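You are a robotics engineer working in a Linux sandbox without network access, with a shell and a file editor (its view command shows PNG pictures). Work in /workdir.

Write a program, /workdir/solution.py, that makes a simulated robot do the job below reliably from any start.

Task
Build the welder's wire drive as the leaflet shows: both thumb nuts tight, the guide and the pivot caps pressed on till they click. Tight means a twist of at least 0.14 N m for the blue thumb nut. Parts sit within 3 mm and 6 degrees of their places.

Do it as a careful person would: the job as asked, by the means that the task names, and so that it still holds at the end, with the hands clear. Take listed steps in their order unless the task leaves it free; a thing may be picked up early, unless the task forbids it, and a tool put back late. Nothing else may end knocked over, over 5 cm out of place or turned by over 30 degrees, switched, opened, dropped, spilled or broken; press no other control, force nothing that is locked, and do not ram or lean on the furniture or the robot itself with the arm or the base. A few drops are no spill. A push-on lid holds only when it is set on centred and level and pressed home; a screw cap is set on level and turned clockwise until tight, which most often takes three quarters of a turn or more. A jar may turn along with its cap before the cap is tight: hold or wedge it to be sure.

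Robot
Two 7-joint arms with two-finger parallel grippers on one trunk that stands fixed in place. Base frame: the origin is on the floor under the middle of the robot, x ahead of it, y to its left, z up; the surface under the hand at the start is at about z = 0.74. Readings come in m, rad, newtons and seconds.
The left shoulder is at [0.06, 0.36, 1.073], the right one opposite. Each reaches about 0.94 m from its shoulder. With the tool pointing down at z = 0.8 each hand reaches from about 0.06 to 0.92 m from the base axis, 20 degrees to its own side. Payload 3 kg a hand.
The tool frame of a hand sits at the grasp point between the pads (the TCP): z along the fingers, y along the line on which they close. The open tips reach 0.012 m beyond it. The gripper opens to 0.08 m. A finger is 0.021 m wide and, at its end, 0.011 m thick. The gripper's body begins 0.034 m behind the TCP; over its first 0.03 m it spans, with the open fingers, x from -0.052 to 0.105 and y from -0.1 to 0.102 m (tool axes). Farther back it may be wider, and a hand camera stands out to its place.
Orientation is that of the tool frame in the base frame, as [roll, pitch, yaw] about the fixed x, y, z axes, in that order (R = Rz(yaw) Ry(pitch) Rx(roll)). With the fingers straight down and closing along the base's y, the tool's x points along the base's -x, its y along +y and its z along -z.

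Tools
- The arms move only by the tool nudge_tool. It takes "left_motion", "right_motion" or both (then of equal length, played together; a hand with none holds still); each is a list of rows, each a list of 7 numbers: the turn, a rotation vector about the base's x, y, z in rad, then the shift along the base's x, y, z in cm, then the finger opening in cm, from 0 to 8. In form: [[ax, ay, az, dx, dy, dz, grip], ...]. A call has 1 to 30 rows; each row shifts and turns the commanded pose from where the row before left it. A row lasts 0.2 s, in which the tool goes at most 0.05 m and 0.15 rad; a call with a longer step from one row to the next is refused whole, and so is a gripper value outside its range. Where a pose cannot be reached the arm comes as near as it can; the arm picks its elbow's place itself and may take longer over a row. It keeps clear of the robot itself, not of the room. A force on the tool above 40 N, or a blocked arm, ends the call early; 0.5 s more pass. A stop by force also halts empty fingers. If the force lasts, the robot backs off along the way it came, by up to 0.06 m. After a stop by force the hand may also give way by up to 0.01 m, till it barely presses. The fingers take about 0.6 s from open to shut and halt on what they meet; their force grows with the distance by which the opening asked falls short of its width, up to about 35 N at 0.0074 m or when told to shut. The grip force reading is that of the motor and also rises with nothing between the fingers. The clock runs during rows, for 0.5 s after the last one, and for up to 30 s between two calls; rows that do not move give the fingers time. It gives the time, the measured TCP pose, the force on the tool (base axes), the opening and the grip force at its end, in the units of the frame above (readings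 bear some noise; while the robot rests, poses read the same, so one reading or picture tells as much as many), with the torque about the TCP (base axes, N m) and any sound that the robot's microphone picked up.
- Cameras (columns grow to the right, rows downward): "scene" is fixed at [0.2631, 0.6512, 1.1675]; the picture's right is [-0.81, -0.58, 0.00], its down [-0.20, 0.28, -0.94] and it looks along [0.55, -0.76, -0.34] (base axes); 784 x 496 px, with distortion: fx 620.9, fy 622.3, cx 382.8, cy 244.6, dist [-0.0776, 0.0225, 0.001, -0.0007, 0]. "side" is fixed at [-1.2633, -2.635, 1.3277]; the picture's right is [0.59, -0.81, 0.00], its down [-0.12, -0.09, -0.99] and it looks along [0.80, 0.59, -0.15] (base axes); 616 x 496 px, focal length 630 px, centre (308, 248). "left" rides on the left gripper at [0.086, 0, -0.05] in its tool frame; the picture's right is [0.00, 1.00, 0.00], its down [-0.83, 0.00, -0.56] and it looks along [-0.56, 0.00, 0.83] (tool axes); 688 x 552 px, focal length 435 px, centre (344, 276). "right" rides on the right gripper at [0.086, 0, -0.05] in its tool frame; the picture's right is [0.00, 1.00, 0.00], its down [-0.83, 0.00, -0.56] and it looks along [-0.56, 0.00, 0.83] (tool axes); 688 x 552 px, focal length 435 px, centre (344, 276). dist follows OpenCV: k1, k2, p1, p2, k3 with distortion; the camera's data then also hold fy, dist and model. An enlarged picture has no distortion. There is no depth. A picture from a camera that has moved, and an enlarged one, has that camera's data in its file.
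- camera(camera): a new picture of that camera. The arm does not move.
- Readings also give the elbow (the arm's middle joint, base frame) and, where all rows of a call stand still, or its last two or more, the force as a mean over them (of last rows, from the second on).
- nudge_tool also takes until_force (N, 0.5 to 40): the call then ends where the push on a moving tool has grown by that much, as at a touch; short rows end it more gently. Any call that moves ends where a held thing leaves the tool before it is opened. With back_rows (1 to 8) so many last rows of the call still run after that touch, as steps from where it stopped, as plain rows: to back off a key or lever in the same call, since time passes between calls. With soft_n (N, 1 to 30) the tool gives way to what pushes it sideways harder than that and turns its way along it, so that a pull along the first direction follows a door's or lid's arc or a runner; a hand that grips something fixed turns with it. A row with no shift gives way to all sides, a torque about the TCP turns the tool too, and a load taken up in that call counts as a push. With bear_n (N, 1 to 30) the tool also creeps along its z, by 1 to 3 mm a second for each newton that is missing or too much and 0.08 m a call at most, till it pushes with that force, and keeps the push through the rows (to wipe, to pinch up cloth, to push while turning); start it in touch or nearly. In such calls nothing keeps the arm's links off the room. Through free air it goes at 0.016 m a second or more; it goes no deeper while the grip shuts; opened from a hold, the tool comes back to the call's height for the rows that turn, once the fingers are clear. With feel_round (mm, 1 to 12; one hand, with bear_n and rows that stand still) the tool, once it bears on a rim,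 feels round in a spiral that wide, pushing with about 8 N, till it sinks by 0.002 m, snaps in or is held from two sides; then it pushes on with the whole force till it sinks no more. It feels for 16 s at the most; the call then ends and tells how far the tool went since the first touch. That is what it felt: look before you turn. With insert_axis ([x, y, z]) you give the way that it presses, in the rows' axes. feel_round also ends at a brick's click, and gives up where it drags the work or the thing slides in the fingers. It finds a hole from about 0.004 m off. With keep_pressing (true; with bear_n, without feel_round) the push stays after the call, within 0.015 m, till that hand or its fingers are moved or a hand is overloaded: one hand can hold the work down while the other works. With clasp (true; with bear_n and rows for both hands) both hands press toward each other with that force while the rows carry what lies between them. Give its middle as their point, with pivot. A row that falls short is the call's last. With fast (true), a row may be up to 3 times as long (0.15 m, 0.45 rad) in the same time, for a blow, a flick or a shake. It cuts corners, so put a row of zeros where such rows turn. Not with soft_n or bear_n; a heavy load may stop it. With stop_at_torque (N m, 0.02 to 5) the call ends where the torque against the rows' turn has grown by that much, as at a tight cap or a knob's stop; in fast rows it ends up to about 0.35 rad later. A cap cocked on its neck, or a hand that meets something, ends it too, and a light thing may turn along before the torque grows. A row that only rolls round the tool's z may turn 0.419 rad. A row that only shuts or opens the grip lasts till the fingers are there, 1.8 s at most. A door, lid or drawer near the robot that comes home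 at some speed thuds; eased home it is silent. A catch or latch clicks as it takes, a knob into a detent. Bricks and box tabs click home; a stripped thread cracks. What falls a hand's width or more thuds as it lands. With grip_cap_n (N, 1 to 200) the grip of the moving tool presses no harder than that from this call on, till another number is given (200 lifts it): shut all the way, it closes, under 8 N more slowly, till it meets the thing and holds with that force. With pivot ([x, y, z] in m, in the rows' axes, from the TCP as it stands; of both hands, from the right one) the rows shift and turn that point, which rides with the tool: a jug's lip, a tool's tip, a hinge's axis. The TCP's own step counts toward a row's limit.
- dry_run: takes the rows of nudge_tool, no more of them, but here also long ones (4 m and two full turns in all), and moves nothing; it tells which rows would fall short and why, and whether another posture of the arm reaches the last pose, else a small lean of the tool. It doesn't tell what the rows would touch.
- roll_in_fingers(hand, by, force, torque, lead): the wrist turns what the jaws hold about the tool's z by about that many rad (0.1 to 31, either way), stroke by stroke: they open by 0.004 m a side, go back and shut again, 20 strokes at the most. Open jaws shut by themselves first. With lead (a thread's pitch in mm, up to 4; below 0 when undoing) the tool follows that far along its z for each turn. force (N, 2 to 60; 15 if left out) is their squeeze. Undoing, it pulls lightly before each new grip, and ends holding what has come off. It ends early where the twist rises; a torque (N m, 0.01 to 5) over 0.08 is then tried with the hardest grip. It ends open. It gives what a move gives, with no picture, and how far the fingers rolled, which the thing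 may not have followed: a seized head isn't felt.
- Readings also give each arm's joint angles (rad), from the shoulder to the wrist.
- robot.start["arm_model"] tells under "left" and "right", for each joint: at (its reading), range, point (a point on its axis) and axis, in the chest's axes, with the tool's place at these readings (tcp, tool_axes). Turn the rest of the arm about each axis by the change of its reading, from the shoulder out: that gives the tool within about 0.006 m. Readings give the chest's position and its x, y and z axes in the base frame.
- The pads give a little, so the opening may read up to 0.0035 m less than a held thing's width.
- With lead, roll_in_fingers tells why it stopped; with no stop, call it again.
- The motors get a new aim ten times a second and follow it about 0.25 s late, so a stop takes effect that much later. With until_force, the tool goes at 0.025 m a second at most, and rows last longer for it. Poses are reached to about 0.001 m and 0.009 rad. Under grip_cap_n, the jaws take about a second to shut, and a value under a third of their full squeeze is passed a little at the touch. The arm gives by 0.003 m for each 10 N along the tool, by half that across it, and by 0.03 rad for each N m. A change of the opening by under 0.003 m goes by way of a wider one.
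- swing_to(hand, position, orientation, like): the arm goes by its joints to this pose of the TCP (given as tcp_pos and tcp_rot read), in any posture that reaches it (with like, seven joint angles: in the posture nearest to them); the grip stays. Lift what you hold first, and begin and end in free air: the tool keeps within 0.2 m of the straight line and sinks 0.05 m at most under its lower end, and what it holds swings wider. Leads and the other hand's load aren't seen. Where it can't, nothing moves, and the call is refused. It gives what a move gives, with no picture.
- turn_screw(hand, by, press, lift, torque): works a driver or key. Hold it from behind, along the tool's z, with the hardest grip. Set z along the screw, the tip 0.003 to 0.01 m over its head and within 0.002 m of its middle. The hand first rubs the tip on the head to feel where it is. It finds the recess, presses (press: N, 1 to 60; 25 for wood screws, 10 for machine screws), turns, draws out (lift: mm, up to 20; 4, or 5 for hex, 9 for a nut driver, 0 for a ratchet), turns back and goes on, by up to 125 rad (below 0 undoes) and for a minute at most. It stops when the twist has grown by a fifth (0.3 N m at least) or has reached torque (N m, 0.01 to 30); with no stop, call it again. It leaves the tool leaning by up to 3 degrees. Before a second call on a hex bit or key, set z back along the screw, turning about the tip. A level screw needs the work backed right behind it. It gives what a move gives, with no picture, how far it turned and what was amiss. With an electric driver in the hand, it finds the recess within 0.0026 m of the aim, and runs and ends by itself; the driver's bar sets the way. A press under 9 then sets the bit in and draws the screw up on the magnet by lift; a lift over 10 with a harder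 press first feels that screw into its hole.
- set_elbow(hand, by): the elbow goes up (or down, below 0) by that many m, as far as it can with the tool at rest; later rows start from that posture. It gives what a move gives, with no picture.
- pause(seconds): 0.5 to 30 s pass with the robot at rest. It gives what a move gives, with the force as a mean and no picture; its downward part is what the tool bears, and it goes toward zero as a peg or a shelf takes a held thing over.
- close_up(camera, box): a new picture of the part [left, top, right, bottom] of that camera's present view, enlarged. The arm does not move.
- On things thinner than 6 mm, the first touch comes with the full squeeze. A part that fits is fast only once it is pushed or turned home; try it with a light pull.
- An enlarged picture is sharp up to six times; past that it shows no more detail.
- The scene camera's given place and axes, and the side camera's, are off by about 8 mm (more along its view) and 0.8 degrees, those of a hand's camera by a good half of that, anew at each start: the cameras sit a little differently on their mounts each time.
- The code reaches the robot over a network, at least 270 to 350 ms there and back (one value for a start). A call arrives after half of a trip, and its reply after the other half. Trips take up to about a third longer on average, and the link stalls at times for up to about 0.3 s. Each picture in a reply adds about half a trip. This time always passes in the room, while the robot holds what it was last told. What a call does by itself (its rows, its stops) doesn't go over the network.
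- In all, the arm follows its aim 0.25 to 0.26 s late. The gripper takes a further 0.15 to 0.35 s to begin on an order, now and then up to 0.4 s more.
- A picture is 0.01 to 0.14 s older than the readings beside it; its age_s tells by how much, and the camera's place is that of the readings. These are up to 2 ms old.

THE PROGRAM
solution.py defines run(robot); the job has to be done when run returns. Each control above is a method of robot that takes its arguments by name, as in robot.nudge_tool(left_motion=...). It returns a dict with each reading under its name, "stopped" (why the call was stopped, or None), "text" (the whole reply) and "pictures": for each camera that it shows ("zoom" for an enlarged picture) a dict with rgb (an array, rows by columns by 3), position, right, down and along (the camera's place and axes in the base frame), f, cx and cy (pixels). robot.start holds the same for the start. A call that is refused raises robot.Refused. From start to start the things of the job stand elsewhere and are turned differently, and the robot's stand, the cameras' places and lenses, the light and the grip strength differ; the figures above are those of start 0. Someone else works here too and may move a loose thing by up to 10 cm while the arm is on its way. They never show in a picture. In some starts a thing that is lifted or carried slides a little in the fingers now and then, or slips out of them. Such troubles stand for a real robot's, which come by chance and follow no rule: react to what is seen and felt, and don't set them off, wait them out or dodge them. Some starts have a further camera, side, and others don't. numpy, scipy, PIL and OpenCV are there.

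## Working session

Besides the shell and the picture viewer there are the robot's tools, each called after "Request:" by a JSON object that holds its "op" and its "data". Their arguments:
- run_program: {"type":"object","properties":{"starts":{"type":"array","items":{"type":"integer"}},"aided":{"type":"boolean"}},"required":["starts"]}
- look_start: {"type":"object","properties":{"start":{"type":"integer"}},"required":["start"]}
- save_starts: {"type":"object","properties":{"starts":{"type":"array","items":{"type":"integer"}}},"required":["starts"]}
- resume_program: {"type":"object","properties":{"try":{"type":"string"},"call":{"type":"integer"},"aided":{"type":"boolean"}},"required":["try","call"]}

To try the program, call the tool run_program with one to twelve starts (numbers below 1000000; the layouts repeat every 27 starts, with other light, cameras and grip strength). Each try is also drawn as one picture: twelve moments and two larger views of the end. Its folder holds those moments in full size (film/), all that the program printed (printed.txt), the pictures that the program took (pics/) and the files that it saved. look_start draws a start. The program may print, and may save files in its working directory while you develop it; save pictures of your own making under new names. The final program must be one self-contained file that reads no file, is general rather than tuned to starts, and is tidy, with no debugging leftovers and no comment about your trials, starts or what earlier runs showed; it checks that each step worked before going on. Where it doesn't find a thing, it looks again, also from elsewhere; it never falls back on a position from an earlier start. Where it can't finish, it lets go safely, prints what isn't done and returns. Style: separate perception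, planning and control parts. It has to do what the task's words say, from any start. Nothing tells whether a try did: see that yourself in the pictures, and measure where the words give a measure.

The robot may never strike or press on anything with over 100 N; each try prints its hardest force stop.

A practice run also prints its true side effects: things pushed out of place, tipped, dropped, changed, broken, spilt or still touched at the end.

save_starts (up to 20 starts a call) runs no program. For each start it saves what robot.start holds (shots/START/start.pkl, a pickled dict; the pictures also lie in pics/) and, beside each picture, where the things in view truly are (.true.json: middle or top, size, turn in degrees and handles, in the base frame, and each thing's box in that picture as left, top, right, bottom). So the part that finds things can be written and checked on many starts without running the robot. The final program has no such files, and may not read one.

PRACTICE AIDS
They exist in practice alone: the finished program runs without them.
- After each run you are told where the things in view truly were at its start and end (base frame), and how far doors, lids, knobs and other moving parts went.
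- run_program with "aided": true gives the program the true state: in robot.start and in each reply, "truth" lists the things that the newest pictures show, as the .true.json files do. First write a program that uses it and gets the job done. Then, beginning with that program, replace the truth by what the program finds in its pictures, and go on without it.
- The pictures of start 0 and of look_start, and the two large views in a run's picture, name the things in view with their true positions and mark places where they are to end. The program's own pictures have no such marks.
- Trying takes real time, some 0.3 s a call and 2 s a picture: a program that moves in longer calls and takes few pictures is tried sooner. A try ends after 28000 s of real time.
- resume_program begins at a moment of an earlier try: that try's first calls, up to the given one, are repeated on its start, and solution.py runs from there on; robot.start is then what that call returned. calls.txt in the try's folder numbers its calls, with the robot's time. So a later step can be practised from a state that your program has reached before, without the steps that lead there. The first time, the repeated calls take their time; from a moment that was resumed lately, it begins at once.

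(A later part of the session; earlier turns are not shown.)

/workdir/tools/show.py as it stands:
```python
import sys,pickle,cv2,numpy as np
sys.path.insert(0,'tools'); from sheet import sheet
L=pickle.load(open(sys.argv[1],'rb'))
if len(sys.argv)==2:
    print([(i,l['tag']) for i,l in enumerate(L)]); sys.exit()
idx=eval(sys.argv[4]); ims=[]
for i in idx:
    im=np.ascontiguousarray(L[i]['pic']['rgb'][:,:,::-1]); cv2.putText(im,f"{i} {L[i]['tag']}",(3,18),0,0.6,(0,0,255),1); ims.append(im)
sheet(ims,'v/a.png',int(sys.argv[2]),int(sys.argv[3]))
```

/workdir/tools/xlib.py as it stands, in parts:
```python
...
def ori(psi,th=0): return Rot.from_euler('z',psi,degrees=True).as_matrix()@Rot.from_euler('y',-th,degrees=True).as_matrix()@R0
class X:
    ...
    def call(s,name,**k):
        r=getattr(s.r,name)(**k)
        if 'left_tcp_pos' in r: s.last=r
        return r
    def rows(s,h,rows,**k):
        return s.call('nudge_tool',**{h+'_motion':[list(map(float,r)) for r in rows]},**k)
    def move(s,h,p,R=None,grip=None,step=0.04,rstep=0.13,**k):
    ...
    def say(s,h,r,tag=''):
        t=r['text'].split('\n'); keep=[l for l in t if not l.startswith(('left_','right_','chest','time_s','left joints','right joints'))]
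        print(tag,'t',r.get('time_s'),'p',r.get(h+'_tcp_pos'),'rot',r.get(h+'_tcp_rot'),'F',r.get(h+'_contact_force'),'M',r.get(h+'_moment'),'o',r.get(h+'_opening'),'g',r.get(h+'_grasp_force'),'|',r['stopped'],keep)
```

View /workdir/v/a.png

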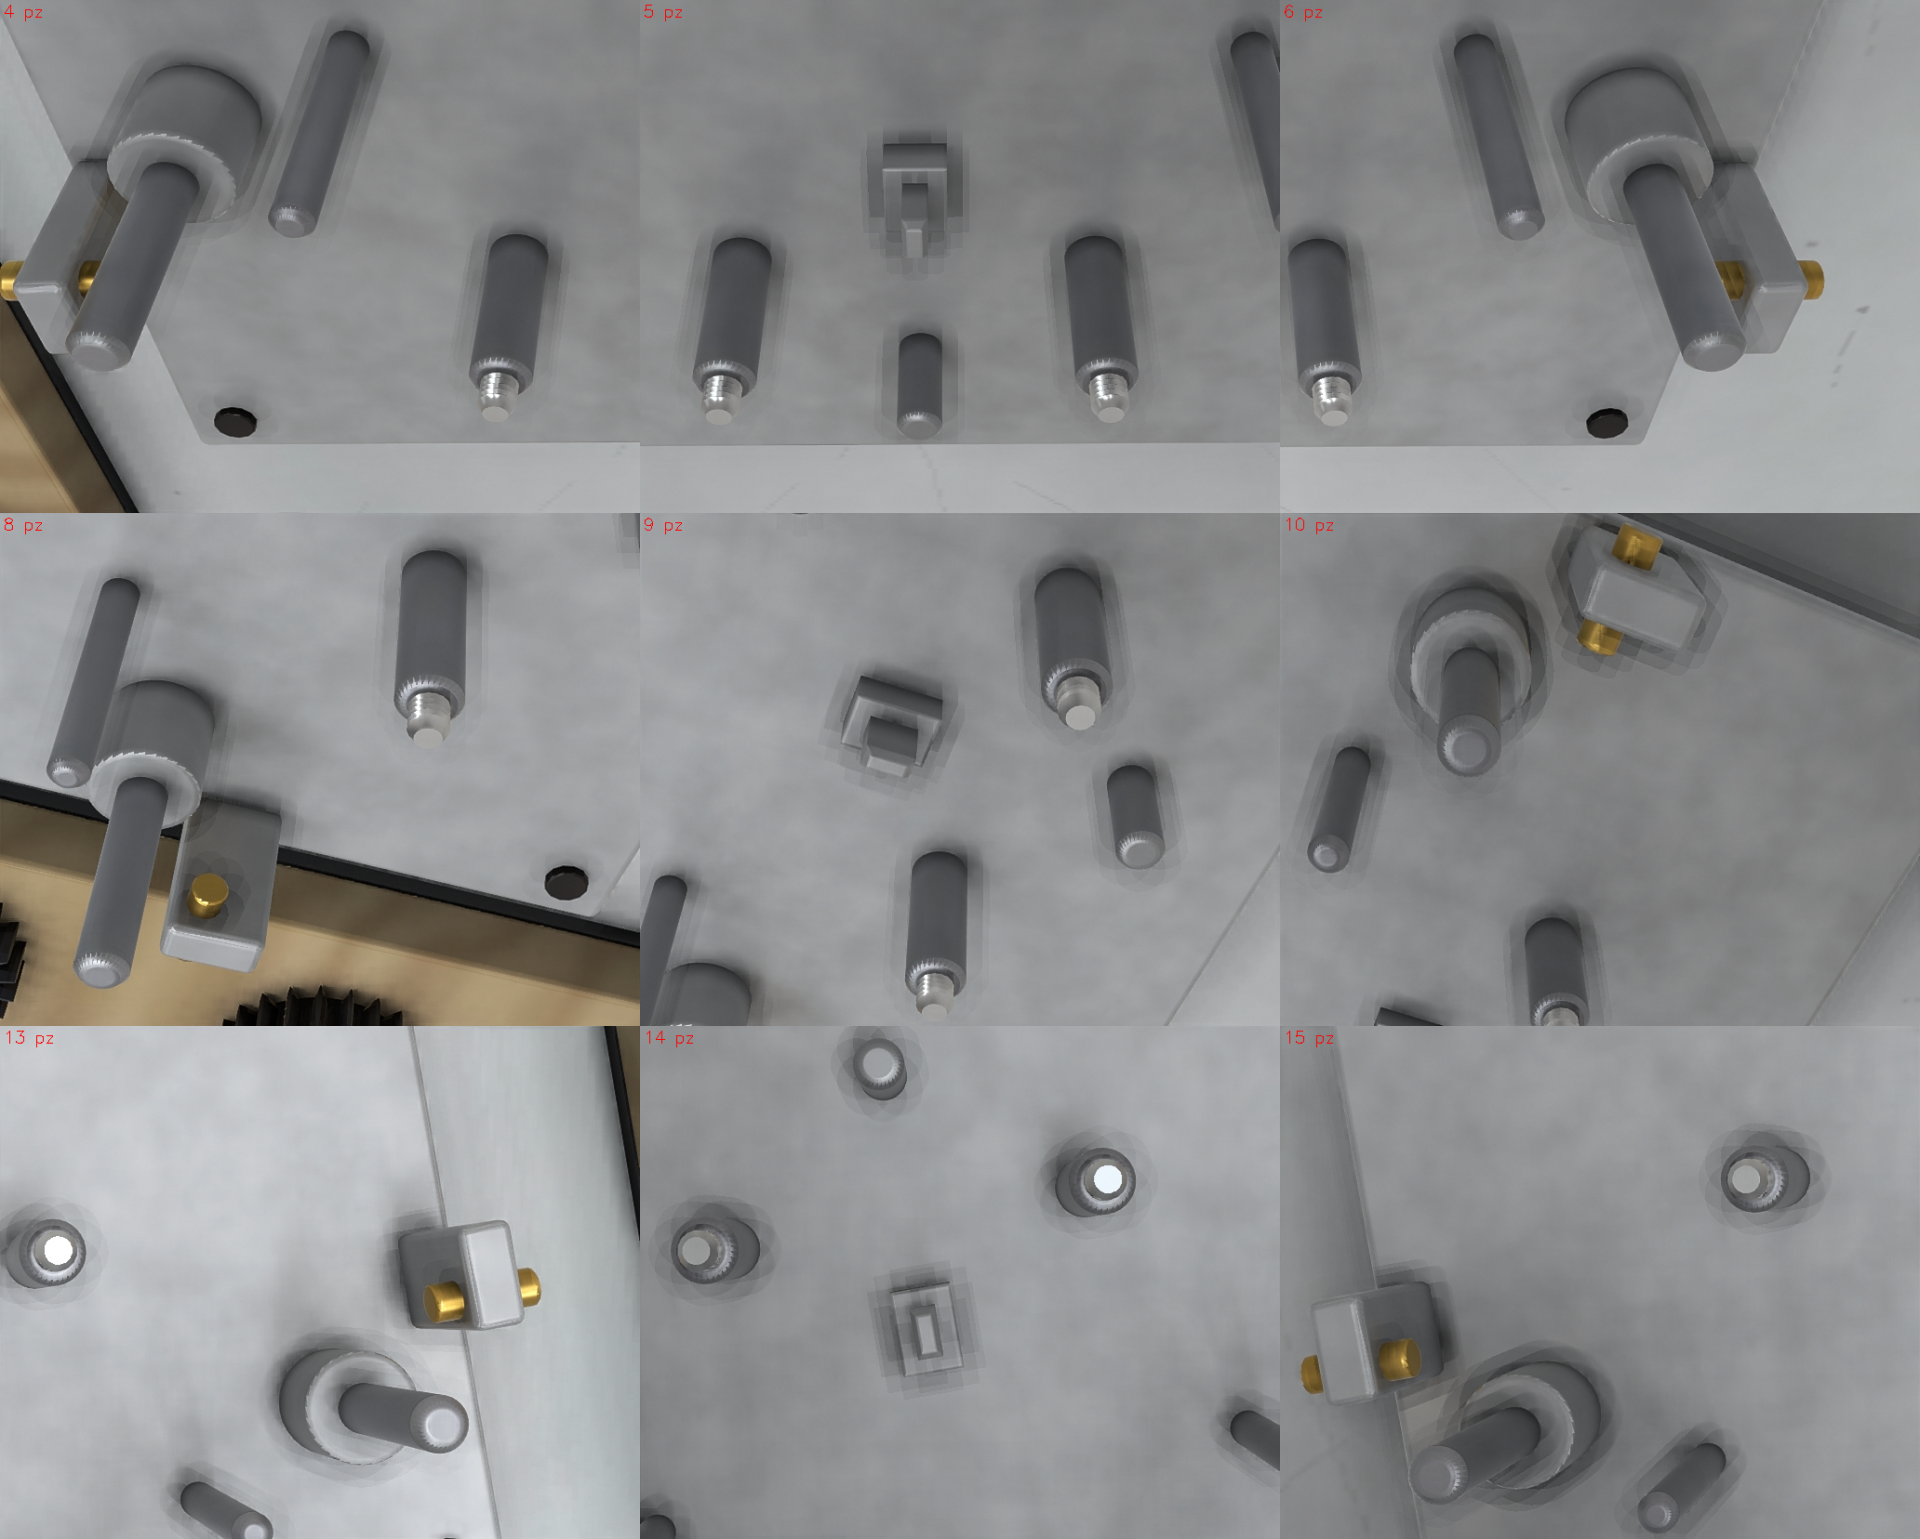

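```bash
cd /workdir; python3 tools/show.py runs/004_start1/log.pkl 4 480 "[19,20,21,22,28,29,30,31,23,24,25,18,32,33,34,27]"
```

```text
(no output)
```

View /workdir/v/a.png

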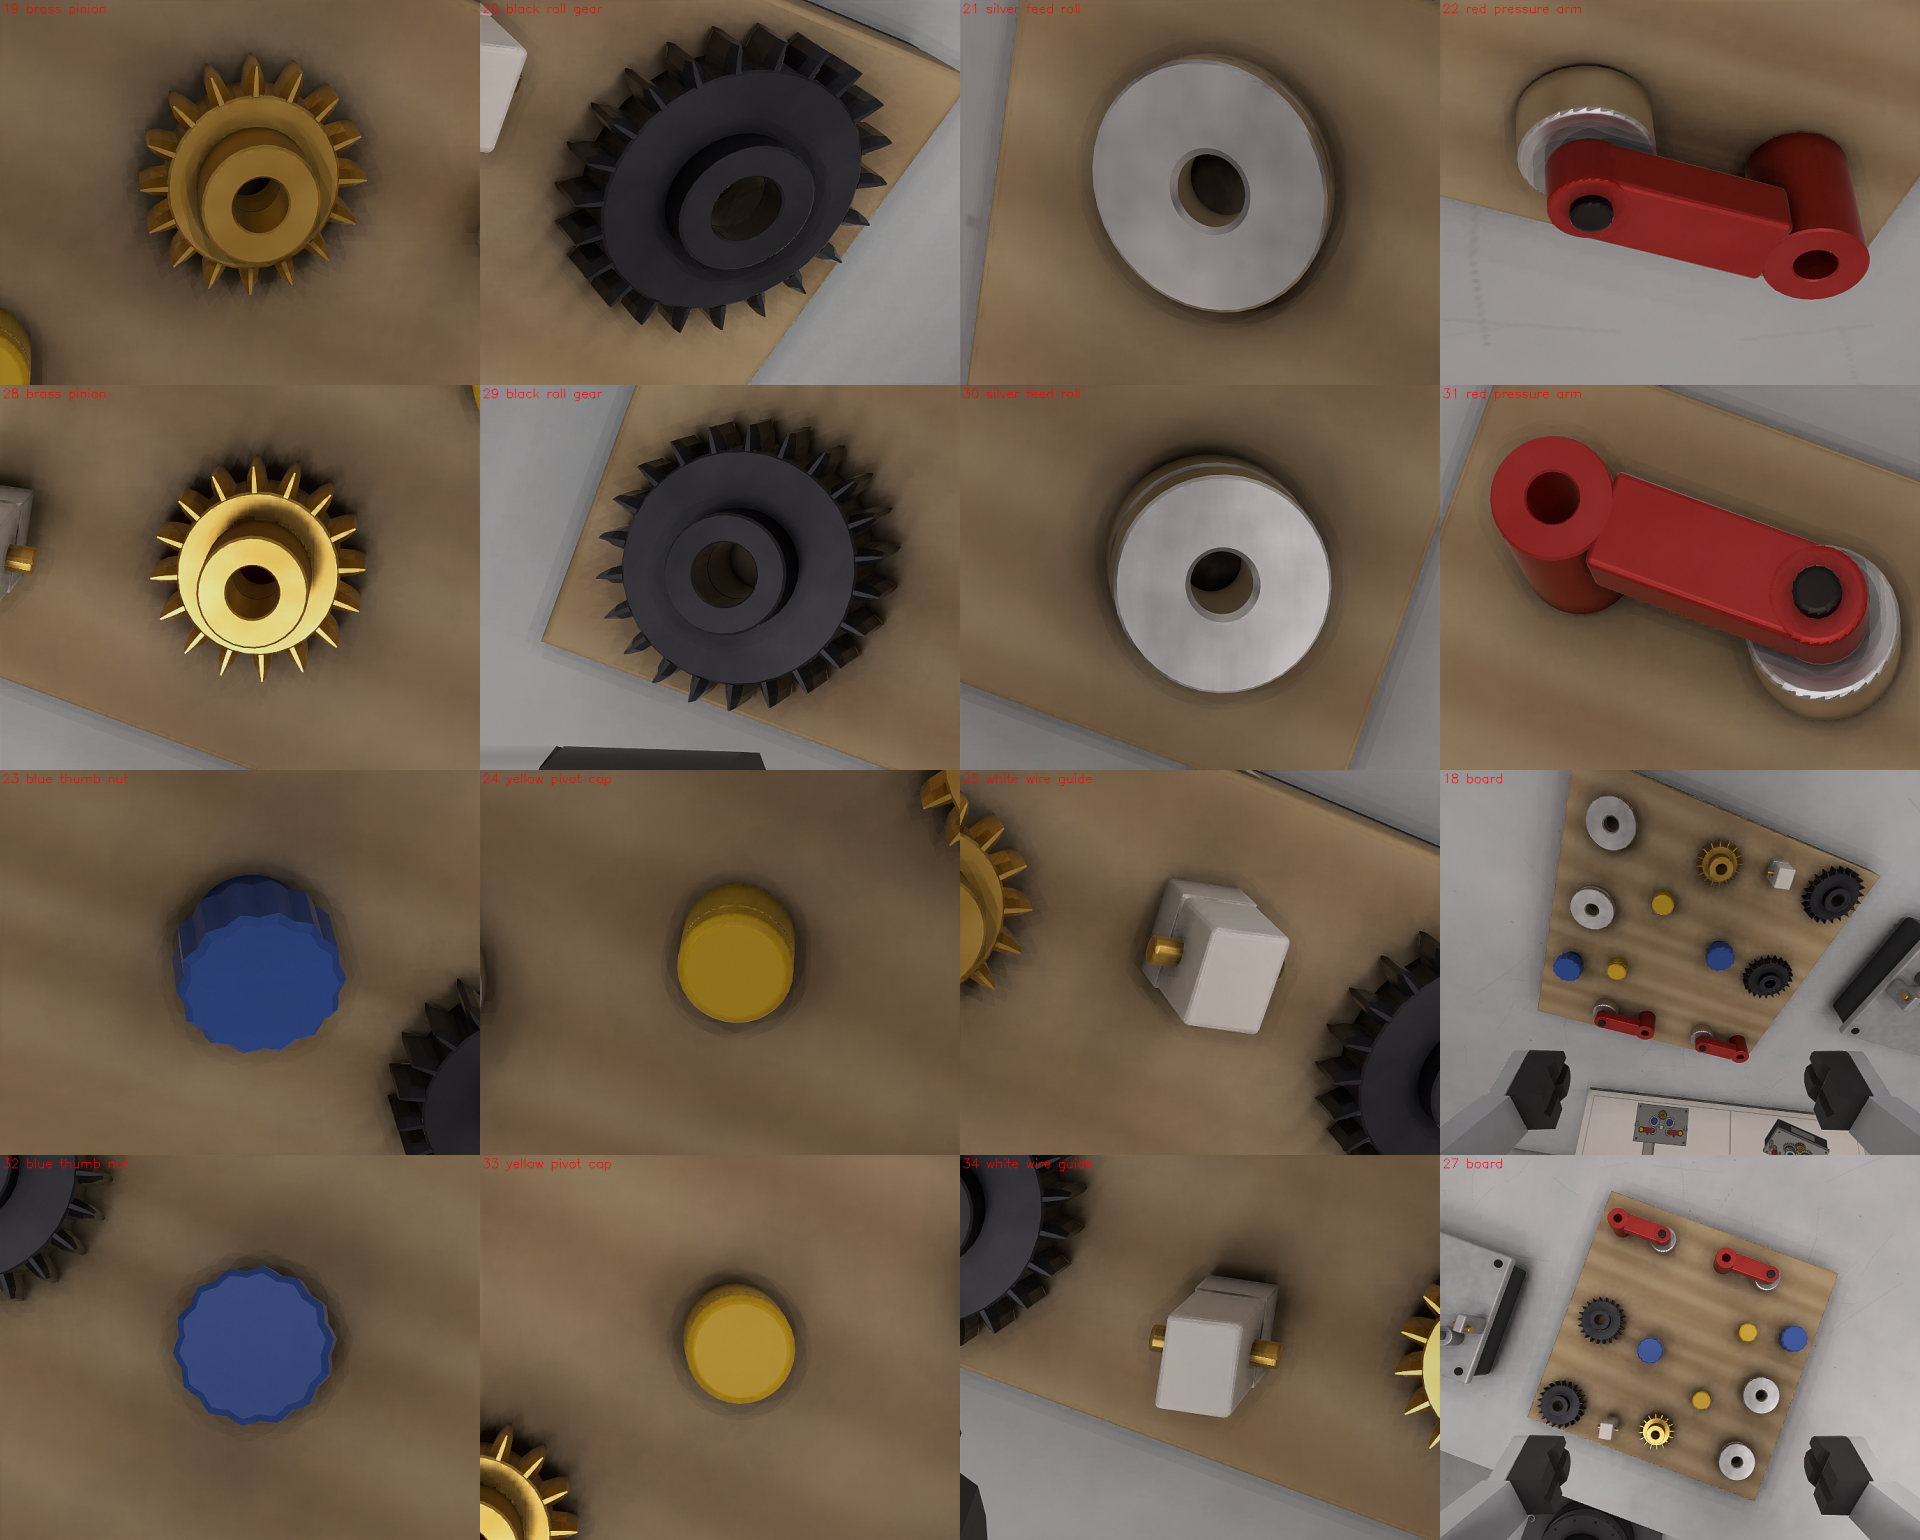

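```bash
cd /workdir; cat > /tmp/ba.py <<'E'
import pickle,cv2,numpy as np
from scipy.spatial.transform import Rotation as Rot
from scipy.optimize import least_squares
np.set_printoptions(precision=4,suppress=True,linewidth=160)
L=pickle.load(open('runs/004_start1/log.pkl','rb'))
for l in L:
    if l['tag'] in('plate','board'):
        pic=l['pic']; C=np.c_[pic['right'],pic['down'],pic['along']]
        print(l['hand'],l['R'].T@(pic['position']-l['p'])*1000,(l['R'].T@C)[:,2],(l['R'].T@C)[:,0],pic['age_s'])
def cam(l,e):
    pic=l['pic']; C=np.c_[pic['right'],pic['down'],pic['along']]
    return pic['position']+C@e[:3], C@Rot.from_rotvec(e[3:6]).as_matrix()
def proj(l,P,e):
    o,C=cam(l,e); q=(P-o)@C; pic=l['pic']; f=pic['f']*(1+(e[6] if len(e)>6 else 0))
    return np.c_[pic['cx']+f*q[:,0]/q[:,2],pic['cy']+f*q[:,1]/q[:,2]]
P0=np.array([[0.674+a*0.054,0.218+b*0.091,0.786] for a in(-1,1) for b in(-1,1)])
obs=[]
for i,l in enumerate(L):
    if l['tag']!='plate': continue
    g=cv2.cvtColor(l['pic']['rgb'],cv2.COLOR_RGB2GRAY).astype(np.float32)
    bg=cv2.morphologyEx(g,cv2.MORPH_CLOSE,np.ones((31,31)))
    m=(g<0.45*bg).astype(np.uint8)
    n,lab,st,cen=cv2.connectedComponentsWithStats(m)
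    uv=proj(l,P0,np.zeros(6))
    for k in range(4):
        c=[j for j in range(1,n) if 30<st[j,4]<500 and st[j,4]>0.6*st[j,2]*st[j,3] and np.linalg.norm(cen[j]-uv[k])<25]
        if len(c)!=1: print('miss',i,k); continue
        mm=cv2.dilate((lab==c[0]).astype(np.uint8),np.ones((5,5)))>0
        ring=(cv2.dilate(mm.astype(np.uint8),np.ones((3,3)))>0)&~mm
        hi=np.median(g[ring]); lo=np.median(g[lab==c[0]])
        w=np.clip(((hi-g)/(hi-lo)-0.2)/0.6,0,1)*mm; yy,xx=np.nonzero(mm)
        obs.append((i,k,np.array([(w[mm]*xx).sum(),(w[mm]*yy).sum()])/w.sum()+0.5))
for ne in (6,7):
  def res(x):
    return np.concatenate([proj(L[i],x[ne:].reshape(4,3)[k:k+1],x[:ne])[0]-uv for i,k,uv in obs])
  s=least_squares(res,np.r_[np.zeros(ne),P0.ravel()],x_scale=1e-3)
  print(s.x[:3]*1000,np.degrees(s.x[3:6]),s.x[6:ne]); P=s.x[ne:].reshape(4,3); print(P*1000, 'rms',np.sqrt((s.fun**2).mean()))
  print(np.linalg.norm(P[0]-P[1]),np.linalg.norm(P[2]-P[3]),np.linalg.norm(P[0]-P[2]),np.linalg.norm(P[1]-P[3]))
  if ne==6:
    for i in sorted(set(o[0] for o in obs)): print(i,np.round([s.fun[2*j:2*j+2] for j,o in enumerate(obs) if o[0]==i],2).ravel())
    pickle.dump((s.x[:6],P),open('/tmp/cal1.pkl','wb'))
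E
python3 /tmp/ba.py
```

```text
left [ 86.502    0.7419 -50.2274] [-0.5633  0.0005  0.8262] [-0.0011  1.     -0.0014] 0.119
left [ 85.7094   1.1991 -49.8538] [-0.5612  0.001   0.8276] [-0.0013  1.     -0.0021] 0.123
left [ 85.45     1.0864 -50.758 ] [-0.5638 -0.0036  0.8258] [-0.0058  1.      0.0004] 0.121
left [ 86.0907   1.7574 -50.3392] [-0.5597  0.0011  0.8287] [ 0.0009  1.     -0.0007] 0.125
left [ 87.5219  -0.1656 -50.6749] [-0.5626  0.0021  0.8266] [ 0.0019  1.     -0.0013] 0.127
left [ 86.9803  -0.9862 -50.7018] [-0.5621 -0.0001  0.827 ] [0.0007 1.0001 0.0005] 0.122
left [ 86.016   -1.965  -50.5698] [-0.5629  0.0012  0.8266] [ 0.0023  1.     -0.0001] 0.118
left [ 85.9739  -0.9779 -49.5737] [-0.5604 -0.0014  0.8282] [-0.0011  1.      0.001 ] 0.104
left [ 86.8741  -0.1045 -50.1734] [-0.5616 -0.0022  0.8274] [-0.0054  0.9999 -0.001 ] 0.117
right [ 87.7656  -0.4513 -49.9233] [-0.5647  0.001   0.8253] [-0.0032  1.0001 -0.0034] 0.112
right [ 87.001    0.8997 -50.3952] [-0.5625 -0.0035  0.8268] [-0.0068  1.     -0.0004] 0.131
right [ 85.3459   1.0548 -51.0347] [-0.5633 -0.0031  0.8263] [-0.0044  1.      0.0009] 0.118
miss 16 0
[ 5.0254 -3.0717  1.9494] [ 0.0377  0.453  -0.1522] []
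[[620.4203 128.7968 787.2184]
 [619.8199 309.7184 787.1927]
 [729.0996 129.1155 786.9304]
 [728.5502 310.1942 787.0106]] rms 0.31081821527936837
0.18092261334609339 0.181079505835819 0.10868011572598454 0.1087314680928458
0 [ 0.46 -0.31  0.32 -0.53  0.54 -0.27  0.53 -0.3 ]
1 [ 0.18 -0.15 -0.24 -0.2   0.18 -0.24 -0.03 -0.11]
2 [-0.71 -0.17 -0.09 -0.45 -0.14 -0.05 -0.12 -0.25]
3 [-0.09  0.15 -0.39  0.19 -0.17  0.16 -0.15  0.29]
7 [ 0.09 -0.    0.26  0.2   0.1  -0.13  0.21 -0.08]
11 [-0.08  0.44  0.28  0.17  0.14  0.08  0.34 -0.02]
12 [-0.22  0.35 -0.4   0.28 -0.42  0.12 -0.45 -0.13]
16 [-1.14  0.22  0.61  0.17  0.63  0.26]
17 [-0.21  0.14 -0.15  0.19  0.19 -0.1  -0.02 -0.15]
[ 5.0456 -2.8728  1.1347] [ 0.0857  0.4577 -0.1481] [-0.0047]
[[620.0059 128.1485 787.3544]
 [619.4175 310.3873 787.3203]
 [729.502  128.4171 787.0153]
 [728.9579 310.8854 787.1073]] rms 0.3060000109434946
0.18223975448378057 0.1824691221650311 0.10949694078004364 0.10954166990839813
```

```bash
cd /workdir; cat > /tmp/b2.py <<'E'
import pickle,numpy as np
L=pickle.load(open('runs/004_start1/log.pkl','rb'))
for i in (3,4,5,6,7,8,9,10,12,13,14,15,18,19,20,25):
    p=L[i]['pic']; print(i,p['position'],p['along'],p['right'],p['f'],p['cx'],p['cy'])
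E
python3 /tmp/b2.py
cat > /tmp/e.py <<'E'
def run(robot):
    x=X(robot)
    for p in ([0.62,0.22,0.95],[0.72,0.26,0.95],[0.66,0.16,0.93]):
        r=x.move('left',p,ori(0)); x.say('left',r)
        for k in range(3):
            r=x.call('pause',seconds=0.5); x.say('left',r)
        r=robot.camera(camera='left'); print(list(r.keys()), r['pictures']['left']['position'], r['pictures']['left']['along'])
        for d in (0.1,0.1,-0.05,-0.1):
            r=x.rows('left',[[0,0,0,d,0,0,8]]); x.say('left',r,d)
        r=x.rows('left',[[0,0,0,0,0,0,8]]); x.say('left',r,0)
        r=x.rows('left',[[0,0,0,0,0,0,8]]); x.say('left',r,0)
        r=robot.camera(camera='left'); print(r['pictures']['left']['position'], r['pictures']['left']['along'])
E
cat tools/xlib.py /tmp/e.py > solution.py
```

```text
3 [0.5189 0.2193 0.9481] [ 6.969e-01  2.000e-04 -7.172e-01] [0.0039 1.     0.0041] 434.6 344.0 276.0
4 [0.5189 0.2192 0.948 ] [ 6.967e-01  7.000e-04 -7.174e-01] [0.0033 1.     0.0043] 1427.9 789.2 223.4
5 [0.5189 0.2192 0.948 ] [ 0.6967  0.0008 -0.7174] [0.0033 1.     0.0042] 1423.7 340.7 226.9
6 [0.5189 0.2192 0.948 ] [ 0.6967  0.0008 -0.7174] [0.0033 1.     0.0042] 1427.9 -107.8 230.0
7 [0.6311 0.335  0.9709] [ 0.1912 -0.5309 -0.8255] [ 0.9397  0.3421 -0.0023] 434.6 344.0 276.0
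8 [0.6309 0.3349 0.9709] [ 0.192  -0.5308 -0.8255] [ 0.9394  0.3429 -0.0019] 1651.9 524.6 -117.4
9 [0.6309 0.3349 0.971 ] [ 0.192  -0.5307 -0.8255] [ 0.9394  0.3431 -0.002 ] 1417.0 371.7 228.7
10 [0.6309 0.3349 0.9709] [ 0.192  -0.5308 -0.8255] [ 0.9394  0.343  -0.002 ] 1175.9 219.5 576.4
12 [0.6758 0.2198 1.0316] [-0.0055 -0.0033 -1.    ] [-0.1723 -0.985   0.0043] 434.6 344.0 276.0
13 [0.6758 0.2199 1.0314] [-0.0061 -0.0033 -1.    ] [-0.1717 -0.9851  0.0044] 1557.2 -96.8 315.4
14 [0.6758 0.2199 1.0315] [-0.006  -0.0033 -1.    ] [-0.1717 -0.9851  0.0043] 1557.2 344.0 238.4
15 [0.6758 0.2199 1.0315] [-0.0059 -0.0033 -1.    ] [-0.1717 -0.9851  0.0043] 1557.2 784.8 161.3
18 [ 0.571  -0.1165  1.0033] [ 0.5298  0.1905 -0.8264] [-3.386e-01  9.410e-01 -2.000e-04] 434.6 344.0 276.0
19 [ 0.5709 -0.1165  1.0032] [ 0.5308  0.1903 -0.8258] [-3.376e-01  9.414e-01 -1.000e-04] 2122.9 85.1 952.6
20 [ 0.5709 -0.1165  1.0032] [ 0.5307  0.1903 -0.8259] [-3.376e-01  9.414e-01 -1.000e-04] 2282.3 -803.5 772.3
25 [ 0.5709 -0.1165  1.0032] [ 0.5308  0.1903 -0.8258] [-3.375e-01  9.414e-01 -1.000e-04] 2120.5 -336.7 893.2
```

Request:
{"op": "run_program", "data": {"starts": [1]}}

```text
start 1: the program ran to its end; ended at 38 s after 36 calls; force stops 0; side effects: none; picture: runs/005_start1/film.png
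truly, at the start (base frame, m): drive plate middle [0.646, 0.218, 0.787], turned 90.0 degrees; brass pinion middle [0.628, -0.066, 0.77], turned -90.0 degrees; black roll gear middle [0.619, 0.033, 0.768], turned 163.0 degrees; silver feed roll middle [0.628, -0.151, 0.766], turned -90.0 degrees; red pressure arm middle [0.809, 0.015, 0.773], turned -90.0 degrees; black roll gear middle [0.712, 0.024, 0.768], turned -90.0 degrees; silver feed roll middle [0.698, -0.151, 0.766], turned -90.0 degrees; red pressure arm middle [0.81, -0.095, 0.773], turned -90.0 degrees; blue thumb nut middle [0.702, -0.033, 0.77], turned 115.0 degrees; yellow pivot cap middle [0.673, -0.097, 0.767], turned -15.0 degrees; blue thumb nut middle [0.761, -0.16, 0.77], turned -118.0 degrees; yellow pivot cap middle [0.752, -0.117, 0.767], turned 38.0 degrees; white wire guide middle [0.617, -0.021, 0.774], turned -78.0 degrees; drive parts board middle [0.718, -0.061, 0.75], turned -90.0 degrees
truly, at the end (base frame, m): drive plate middle [0.646, 0.218, 0.787], turned 90.0 degrees; brass pinion middle [0.628, -0.066, 0.77], turned -90.0 degrees; black roll gear middle [0.619, 0.033, 0.768], turned 163.0 degrees; silver feed roll middle [0.628, -0.151, 0.766], turned -90.0 degrees; red pressure arm middle [0.809, 0.015, 0.773], turned -90.0 degrees; black roll gear middle [0.712, 0.024, 0.768], turned -90.0 degrees; silver feed roll middle [0.698, -0.151, 0.766], turned -90.0 degrees; red pressure arm middle [0.81, -0.095, 0.773], turned -90.0 degrees; blue thumb nut middle [0.702, -0.033, 0.77], turned 115.0 degrees; yellow pivot cap middle [0.673, -0.097, 0.767], turned -15.0 degrees; blue thumb nut middle [0.761, -0.16, 0.77], turned -118.0 degrees; yellow pivot cap middle [0.752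, -0.117, 0.767], turned 38.0 degrees; white wire guide middle [0.617, -0.021, 0.774], turned -78.0 degrees; drive parts board middle [0.718, -0.061, 0.75], turned -90.0 degrees; drive leaflet middle [1.049, 0.117, 0.873], turned -81.0 degrees
41] F [-0.7, -0.2, -0.4] M [0.03, 0.02, -0.02] o 0.08 g 0.0 | None []
 t 18.1 p [0.7204, 0.2589, 0.9493] rot [3.141, 0.0, -3.141] F [0.0, 0.4, 0.1] M [-0.03, -0.01, -0.02] o 0.08 g 0.1 | None []
['stopped', 'text', 'taken', 'pictures'] [0.6342 0.2599 0.9998] [ 0.5619 -0.001  -0.8273]
0.1 t 19.6 p [0.7217, 0.2597, 0.9493] rot [3.141, 0.0, -3.141] F [-0.2, 0.0, 0.1] M [-0.03, 0.01, -0.04] o 0.08 g 0.0 | None []
0.1 t 20.6 p [0.7226, 0.2594, 0.9504] rot [3.141, 0.0, -3.141] F [0.0, 0.3, -0.2] M [-0.01, 0.01, 0.0] o 0.08 g 0.1 | None []
-0.05 t 21.7 p [0.7217, 0.2595, 0.9502] rot [3.141, 0.0, -3.141] F [0.6, 0.3, -0.5] M [0.02, 0.01, 0.0] o 0.08 g 0.0 | None []
-0.1 t 22.7 p [0.7206, 0.2599, 0.9511] rot [3.141, 0.0, -3.141] F [-0.2, -0.1, 0.1] M [0.01, -0.03, 0.0] o 0.08 g 0.0 | None []
0 t 23.7 p [0.7206, 0.2599, 0.9512] rot [3.141, 0.0, -3.141] F [-0.1, -0.5, 0.7] M [-0.02, 0.01, -0.01] o 0.08 g 0.1 | None []
0 t 24.8 p [0.7206, 0.2599, 0.9512] rot [3.141, 0.0, -3.141] F [0.0, 0.3, 0.4] M [-0.02, 0.0, -0.03] o 0.08 g 0.1 | None []
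[0.6345 0.261  1.0019] [ 5.619e-01 -8.000e-04 -8.272e-01]
 t 26.7 p [0.6602, 0.1604, 0.9299] rot [3.14, 0.001, -3.14] F [0.0, -0.1, 0.2] M [-0.03, 0.0, -0.04] o 0.08 g 0.1 | None []
 t 28.0 p [0.6601, 0.1599, 0.93] rot [3.141, 0.0, -3.141] F [0.0, 0.2, 0.6] M [0.01, 0.0, 0.03] o 0.08 g 0.0 | None []
 t 29.3 p [0.6601, 0.1599, 0.93] rot [3.141, 0.0, -3.141] F [0.1, 0.0, -0.1] M [0.01, 0.02, -0.01] o 0.08 g 0.0 | None []
 t 30.7 p [0.6601, 0.1599, 0.93] rot [3.141, 0.0, -3.141] F [0.2, 0.2, -1.3] M [-0.02, 0.0, -0.03] o 0.08 g 0.2 | None []
['stopped', 'text', 'taken', 'pictures'] [0.5739 0.1612 0.9806] [ 5.616e-01 -8.000e-04 -8.274e-01]
0.1 t 32.2 p [0.6611, 0.1597, 0.93] rot [3.141, 0.0, -3.141] F [-0.2, -0.1, -0.4] M [0.04, -0.02, -0.01] o 0.08 g 0.2 | None []
0.1 t 33.2 p [0.6624, 0.1595, 0.9305] rot [3.141, 0.0, -3.141] F [-0.2, -0.1, 0.4] M [0.01, -0.03, -0.02] o 0.08 g 0.1 | None []
-0.05 t 34.2 p [0.6623, 0.1595, 0.9304] rot [3.141, 0.0, -3.141] F [-0.6, -0.3, 0.1] M [0.06, 0.03, 0.0] o 0.08 g 0.0 | None []
-0.1 t 35.3 p [0.6601, 0.1599, 0.9291] rot [3.141, 0.0, -3.141] F [-0.1, -0.5, -0.2] M [-0.04, -0.01, 0.01] o 0.08 g 0.2 | None []
0 t 36.3 p [0.6601, 0.1599, 0.9292] rot [3.141, 0.0, -3.141] F [0.2, 0.0, 0.1] M [0.01, 0.0, 0.0] o 0.08 g 0.0 | None []
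0 t 37.3 p [0.6601, 0.1599, 0.9292] rot [3.141, 0.0, -3.141] F [1.0, 0.4, -1.0] M [0.01, -0.02, 0.06] o 0.08 g 0.1 | None []
[0.5738 0.161  0.9795] [ 0.5621 -0.0009 -0.8271]
```

```bash
cd /workdir; cat runs/005*/printed.txt | cut -c1-130
```

```text
 t 1.4 p [0.6179, 0.2193, 0.9487] rot [3.142, -0.002, -3.142] F [0.5, -0.9, 0.4] M [0.0, 0.01, -0.01] o 0.08 g 0.1 | None []
 t 2.7 p [0.6176, 0.2193, 0.9485] rot [3.142, 0.0, -3.142] F [-0.2, -1.0, 0.5] M [0.01, -0.02, 0.01] o 0.08 g 0.0 | None []
 t 4.1 p [0.6176, 0.2193, 0.9484] rot [3.142, 0.0, -3.142] F [0.4, 0.1, 0.0] M [-0.04, 0.03, 0.03] o 0.08 g 0.0 | None []
 t 5.4 p [0.6176, 0.2193, 0.9484] rot [3.142, 0.0, -3.142] F [0.4, 0.0, -0.2] M [0.0, 0.0, 0.0] o 0.08 g 0.0 | None []
['stopped', 'text', 'taken', 'pictures'] [0.5311 0.2203 0.999 ] [ 0.562  -0.001  -0.8272]
0.1 t 6.9 p [0.6196, 0.2199, 0.9484] rot [3.142, 0.0, -3.142] F [-0.2, -0.3, 0.3] M [-0.03, -0.04, -0.01] o 0.08 g 0.0 | None []
0.1 t 8.0 p [0.6207, 0.2195, 0.9496] rot [3.142, 0.0, -3.142] F [0.4, -0.2, -0.5] M [-0.02, 0.01, 0.0] o 0.08 g 0.1 | None []
-0.05 t 9.0 p [0.6216, 0.2192, 0.9501] rot [3.142, 0.0, -3.142] F [0.0, 0.1, -0.3] M [0.01, -0.01, -0.01] o 0.08 g 0.0 | None []
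-0.1 t 10.1 p [0.6198, 0.2205, 0.9497] rot [3.142, 0.0, 3.14] F [1.1, 0.5, -0.4] M [0.05, -0.06, 0.01] o 0.08 g 0.0 | None []
0 t 11.1 p [0.62, 0.2205, 0.9499] rot [3.142, 0.0, -3.142] F [0.4, -0.7, 0.0] M [0.01, -0.02, 0.02] o 0.08 g 0.1 | None []
0 t 12.1 p [0.62, 0.2205, 0.9499] rot [3.142, 0.0, -3.142] F [-0.5, 0.0, -0.4] M [0.01, -0.01, 0.03] o 0.08 g 0.0 | None []
[0.5335 0.2218 1.0004] [ 0.5618 -0.001  -0.8273]
 t 14.0 p [0.7206, 0.2586, 0.9506] rot [-3.14, -0.004, 3.14] F [-1.5, -0.7, 1.3] M [0.03, -0.07, 0.0] o 0.08 g 0.0 | None []
 t 15.4 p [0.7204, 0.2589, 0.9493] rot [3.141, 0.0, -3.141] F [0.0, -0.2, -0.9] M [0.03, 0.03, 0.02] o 0.08 g 0.0 | None []
 t 16.8 p [0.7204, 0.2589, 0.9493] rot [3.141, 0.0, -3.141] F [-0.7, -0.2, -0.4] M [0.03, 0.02, -0.02] o 0.08 g 0.0 | None []
 t 18.1 p [0.7204, 0.2589, 0.9493] rot [3.141, 0.0, -3.141] F [0.0, 0.4, 0.1] M [-0.03, -0.01, -0.02] o 0.08 g 0.1 | None []
['stopped', 'text', 'taken', 'pictures'] [0.6342 0.2599 0.9998] [ 0.5619 -0.001  -0.8273]
0.1 t 19.6 p [0.7217, 0.2597, 0.9493] rot [3.141, 0.0, -3.141] F [-0.2, 0.0, 0.1] M [-0.03, 0.01, -0.04] o 0.08 g 0.0 | None []
0.1 t 20.6 p [0.7226, 0.2594, 0.9504] rot [3.141, 0.0, -3.141] F [0.0, 0.3, -0.2] M [-0.01, 0.01, 0.0] o 0.08 g 0.1 | None []
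-0.05 t 21.7 p [0.7217, 0.2595, 0.9502] rot [3.141, 0.0, -3.141] F [0.6, 0.3, -0.5] M [0.02, 0.01, 0.0] o 0.08 g 0.0 | None []
-0.1 t 22.7 p [0.7206, 0.2599, 0.9511] rot [3.141, 0.0, -3.141] F [-0.2, -0.1, 0.1] M [0.01, -0.03, 0.0] o 0.08 g 0.0 | None []
0 t 23.7 p [0.7206, 0.2599, 0.9512] rot [3.141, 0.0, -3.141] F [-0.1, -0.5, 0.7] M [-0.02, 0.01, -0.01] o 0.08 g 0.1 | None []
0 t 24.8 p [0.7206, 0.2599, 0.9512] rot [3.141, 0.0, -3.141] F [0.0, 0.3, 0.4] M [-0.02, 0.0, -0.03] o 0.08 g 0.1 | None []
[0.6345 0.261  1.0019] [ 5.619e-01 -8.000e-04 -8.272e-01]
 t 26.7 p [0.6602, 0.1604, 0.9299] rot [3.14, 0.001, -3.14] F [0.0, -0.1, 0.2] M [-0.03, 0.0, -0.04] o 0.08 g 0.1 | None []
 t 28.0 p [0.6601, 0.1599, 0.93] rot [3.141, 0.0, -3.141] F [0.0, 0.2, 0.6] M [0.01, 0.0, 0.03] o 0.08 g 0.0 | None []
 t 29.3 p [0.6601, 0.1599, 0.93] rot [3.141, 0.0, -3.141] F [0.1, 0.0, -0.1] M [0.01, 0.02, -0.01] o 0.08 g 0.0 | None []
 t 30.7 p [0.6601, 0.1599, 0.93] rot [3.141, 0.0, -3.141] F [0.2, 0.2, -1.3] M [-0.02, 0.0, -0.03] o 0.08 g 0.2 | None []
['stopped', 'text', 'taken', 'pictures'] [0.5739 0.1612 0.9806] [ 5.616e-01 -8.000e-04 -8.274e-01]
0.1 t 32.2 p [0.6611, 0.1597, 0.93] rot [3.141, 0.0, -3.141] F [-0.2, -0.1, -0.4] M [0.04, -0.02, -0.01] o 0.08 g 0.2 | None []
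0.1 t 33.2 p [0.6624, 0.1595, 0.9305] rot [3.141, 0.0, -3.141] F [-0.2, -0.1, 0.4] M [0.01, -0.03, -0.02] o 0.08 g 0.1 | None []
-0.05 t 34.2 p [0.6623, 0.1595, 0.9304] rot [3.141, 0.0, -3.141] F [-0.6, -0.3, 0.1] M [0.06, 0.03, 0.0] o 0.08 g 0.0 | None []
-0.1 t 35.3 p [0.6601, 0.1599, 0.9291] rot [3.141, 0.0, -3.141] F [-0.1, -0.5, -0.2] M [-0.04, -0.01, 0.01] o 0.08 g 0.2 | None []
0 t 36.3 p [0.6601, 0.1599, 0.9292] rot [3.141, 0.0, -3.141] F [0.2, 0.0, 0.1] M [0.01, 0.0, 0.0] o 0.08 g 0.0 | None []
0 t 37.3 p [0.6601, 0.1599, 0.9292] rot [3.141, 0.0, -3.141] F [1.0, 0.4, -1.0] M [0.01, -0.02, 0.06] o 0.08 g 0.1 | None []
[0.5738 0.161  0.9795] [ 0.5621 -0.0009 -0.8271]
```

```bash
cd /workdir; cat > /tmp/tri.py <<'E'
import pickle,cv2,numpy as np
from scipy.spatial.transform import Rotation as Rot
from scipy.optimize import least_squares
np.set_printoptions(precision=2,suppress=True,linewidth=160)
L=pickle.load(open('runs/004_start1/log.pkl','rb')); e,P=pickle.load(open('/tmp/cal1.pkl','rb'))
def cam(l,e):
    pic=l['pic']; C=np.c_[pic['right'],pic['down'],pic['along']]
    return pic['position']+C@e[:3], C@Rot.from_rotvec(e[3:6]).as_matrix()
def proj(l,P,e):
    o,C=cam(l,e); q=(P-o)@C; pic=l['pic']; f=pic['f']
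    return np.c_[pic['cx']+f*q[:,0]/q[:,2],pic['cy']+f*q[:,1]/q[:,2]]
c=P.mean(0); ex=(P[1]+P[3]-P[0]-P[2]); ex[2]=0; ex/=np.linalg.norm(ex); ey=np.cross([0,0,1],ex); c[2]=0
pts={'studA':[(5,78,416),(14,467,153),(9,294,498),(4,495,414),(8,428,225),(13,58,224)],'studB':[(5,470,414),(14,56,224),(9,440,203),(15,465,153),(6,54,416)],
'motor':[(5,280,428),(14,239,37),(9,500,338)],'tang':[(5,274,243),(14,286,309),(9,246,254)],
'pivA':[(4,97,355),(8,97,457),(13,441,397)],'pivB':[(6,435,353),(10,188,235),(15,157,451)],
'stopA':[(4,292,227),(8,67,260),(13,254,506)],'stopB':[(6,241,228),(10,46,343),(15,377,488)],
'postA':[(8,209,436),(13,492,248)],'postB':[(10,369,95),(15,63,323)]}
for k,o in pts.items():
    s=least_squares(lambda x:np.concatenate([proj(L[i],x[None],e)[0]-np.array([u,v])*688/640 for i,u,v in o]),c+[0,0,0.8],x_scale=1e-3)
    d=s.x-c; print(k,np.array([d@ex,d@ey,d[2]])*1000,np.abs(s.fun).max().round(1))
print(c,ex,ey)
E
python3 /tmp/tri.py
```

```text
studA [-30.24  -8.   820.02] 2.1
studB [ 30.16  -8.11 819.88] 2.8
motor [ -0.05 -32.12 804.46] 2.4
tang [ -0.07  10.91 801.59] 1.8
pivA [-75.39  24.51 834.66] 5.5
pivB [ 75.32  24.5  834.66] 1.6
stopA [-50.21  36.57 823.68] 3.7
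stopB [ 50.14  36.76 823.91] 2.8
postA [-94.93   6.82 812.94] 3.8
postB [ 94.68   6.14 813.13] 0.5
[0.67 0.22 0.  ] [-0.  1.  0.] [-1. -0.  0.]
```

```bash
cd /workdir; cat > tools/lay.py <<'E'
import json,numpy as np
def things(s):
    best=[]
    out={}
    for c in ['left','right','scene','side']:
        try: t=json.load(open(f'shots/{s}/pics/000_{c}.true.json'))['things']
        except FileNotFoundError: continue
        for k in t: out[(k['name'],tuple(k['centre']))]=k
    return list(out.values())
if __name__=='__main__':
  SL=np.array([0.06,0.36]); SR=np.array([0.06,-0.36])
  for s in range(27):
    th=things(s); p=[t for t in th if t['name']=='drive plate'][0]; a=np.radians(p['yaw']); R=np.array([[np.cos(a),-np.sin(a)],[np.sin(a),np.cos(a)]])
    c=np.array(p['centre'][:2])-R@[0,0.028]
    d=lambda q,S=SL:int(1000*np.linalg.norm(c+R@(np.array(q)/1000)-S))
    parts=[t for t in th if t['name'] not in('drive plate','drive parts board','drive leaflet')]
    dl=np.array([np.linalg.norm(t['centre'][:2]-SL) for t in parts]); dr=np.array([np.linalg.norm(t['centre'][:2]-SR) for t in parts])
    far=[(t['name'].split()[-1],int(1000*m)) for t,m in zip(parts,np.minimum(dl,dr)) if m>0.785]
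    lf=[(t['centre'][:2],t['yaw']) for t in th if 'leaflet' in t['name']]
    print(s,'studs',d([30,-8]),d([-30,-8]),'mot',d([0,-32]),'tang',d([0,11]),'piv',d([75,24.5]),d([-75,24.5]),'Rctr',d([0,0],SR),'nL<.785',(dl<0.785).sum(),'far',far,lf)
E
python3 tools/lay.py
```

```text
0 studs 762 711 mot 749 tang 727 piv 787 656 Rctr 879 nL<.785 0 far [('gear', 791), ('arm', 884), ('gear', 852), ('arm', 838), ('nut', 801), ('cap', 788), ('guide', 791)] []
1 studs 632 645 mot 661 tang 619 piv 593 628 Rctr 843 nL<.785 7 far [('arm', 824), ('arm', 795)] []
2 studs 718 662 mot 682 tang 697 piv 772 635 Rctr 869 nL<.785 3 far [('arm', 804)] []
3 studs 635 585 mot 597 tang 620 piv 691 568 Rctr 838 nL<.785 3 far [('arm', 850), ('arm', 821), ('cap', 794), ('guide', 788)] []
4 studs 593 651 mot 617 tang 626 piv 558 702 Rctr 923 nL<.785 6 far [('arm', 868), ('arm', 806), ('guide', 814)] []
5 studs 630 617 mot 599 tang 641 piv 674 643 Rctr 864 nL<.785 5 far [('arm', 854), ('gear', 800), ('guide', 853)] []
6 studs 704 751 mot 712 tang 739 piv 693 806 Rctr 900 nL<.785 1 far [('arm', 812), ('arm', 794)] []
7 studs 753 736 mot 767 tang 725 piv 738 694 Rctr 930 nL<.785 2 far [('arm', 819)] []
8 studs 690 725 mot 688 tang 723 piv 695 778 Rctr 882 nL<.785 3 far [('arm', 795), ('guide', 830)] []
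9 studs 575 555 mot 542 tang 582 piv 623 574 Rctr 854 nL<.785 8 far [('arm', 788), ('arm', 794), ('nut', 804)] []
10 studs 668 720 mot 682 tang 704 piv 649 775 Rctr 987 nL<.785 4 far [('arm', 831), ('arm', 846), ('nut', 796), ('cap', 848)] []
11 studs 585 578 mot 557 tang 600 piv 625 610 Rctr 846 nL<.785 7 far [('arm', 833), ('arm', 788), ('cap', 792)] []
12 studs 641 584 mot 605 tang 619 piv 694 555 Rctr 875 nL<.785 7 far [('arm', 836)] []
13 studs 740 718 mot 751 tang 711 piv 731 672 Rctr 872 nL<.785 1 far [('arm', 822), ('arm', 827), ('cap', 838)] []
14 studs 698 711 mot 727 tang 685 piv 658 694 Rctr 963 nL<.785 6 far [('arm', 861), ('gear', 791)] []
15 studs 705 646 mot 672 tang 679 piv 756 609 Rctr 903 nL<.785 2 far [('arm', 822), ('arm', 785)] []
16 studs 793 790 mot 815 tang 772 piv 765 759 Rctr 1011 nL<.785 5 far [('arm', 850), ('arm', 831), ('cap', 786)] []
17 studs 772 715 mot 752 tang 737 piv 805 662 Rctr 943 nL<.785 2 far [('arm', 871), ('gear', 788), ('arm', 814)] []
18 studs 668 726 mot 692 tang 701 piv 632 777 Rctr 848 nL<.785 3 far [('arm', 819), ('arm', 795)] []
19 studs 658 605 mot 643 tang 623 piv 685 550 Rctr 994 nL<.785 6 far [('arm', 840), ('arm', 808), ('cap', 791)] []
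20 studs 758 699 mot 723 tang 733 piv 809 665 Rctr 906 nL<.785 2 far [('arm', 848), ('arm', 804), ('guide', 804)] []
21 studs 698 639 mot 674 tang 665 piv 738 589 Rctr 901 nL<.785 4 far [('arm', 795), ('arm', 839), ('cap', 808)] []
22 studs 768 746 mot 734 tang 774 piv 816 764 Rctr 957 nL<.785 4 far [('arm', 864), ('arm', 822), ('cap', 787)] []
23 studs 576 636 mot 604 tang 608 piv 535 684 Rctr 895 nL<.785 6 far [('arm', 836), ('arm', 796), ('nut', 788)] []
24 studs 581 604 mot 570 tang 610 piv 598 654 Rctr 909 nL<.785 4 far [('arm', 811), ('arm', 794)] []
25 studs 760 719 mot 757 tang 725 piv 769 666 Rctr 909 nL<.785 2 far [('arm', 871), ('gear', 786), ('arm', 831), ('cap', 826)] []
26 studs 815 764 mot 803 tang 779 piv 838 709 Rctr 949 nL<.785 4 far [('arm', 857), ('gear', 792), ('arm', 790), ('guide', 803)] []
```

Request:
{"op": "save_starts", "data": {"starts": [27,54,43,70]}}

```text
shots/27: start.pkl, pics/000_scene.true.json, pics/000_right.true.json, pics/000_left.true.json, pics/000_side.true.json
shots/54: start.pkl, pics/000_scene.true.json, pics/000_right.true.json, pics/000_left.true.json, pics/000_side.true.json
shots/43: start.pkl, pics/000_scene.true.json, pics/000_right.true.json, pics/000_left.true.json, pics/000_side.true.json
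shots/70: start.pkl, pics/000_scene.true.json, pics/000_right.true.json, pics/000_left.true.json, pics/000_side.true.json
```

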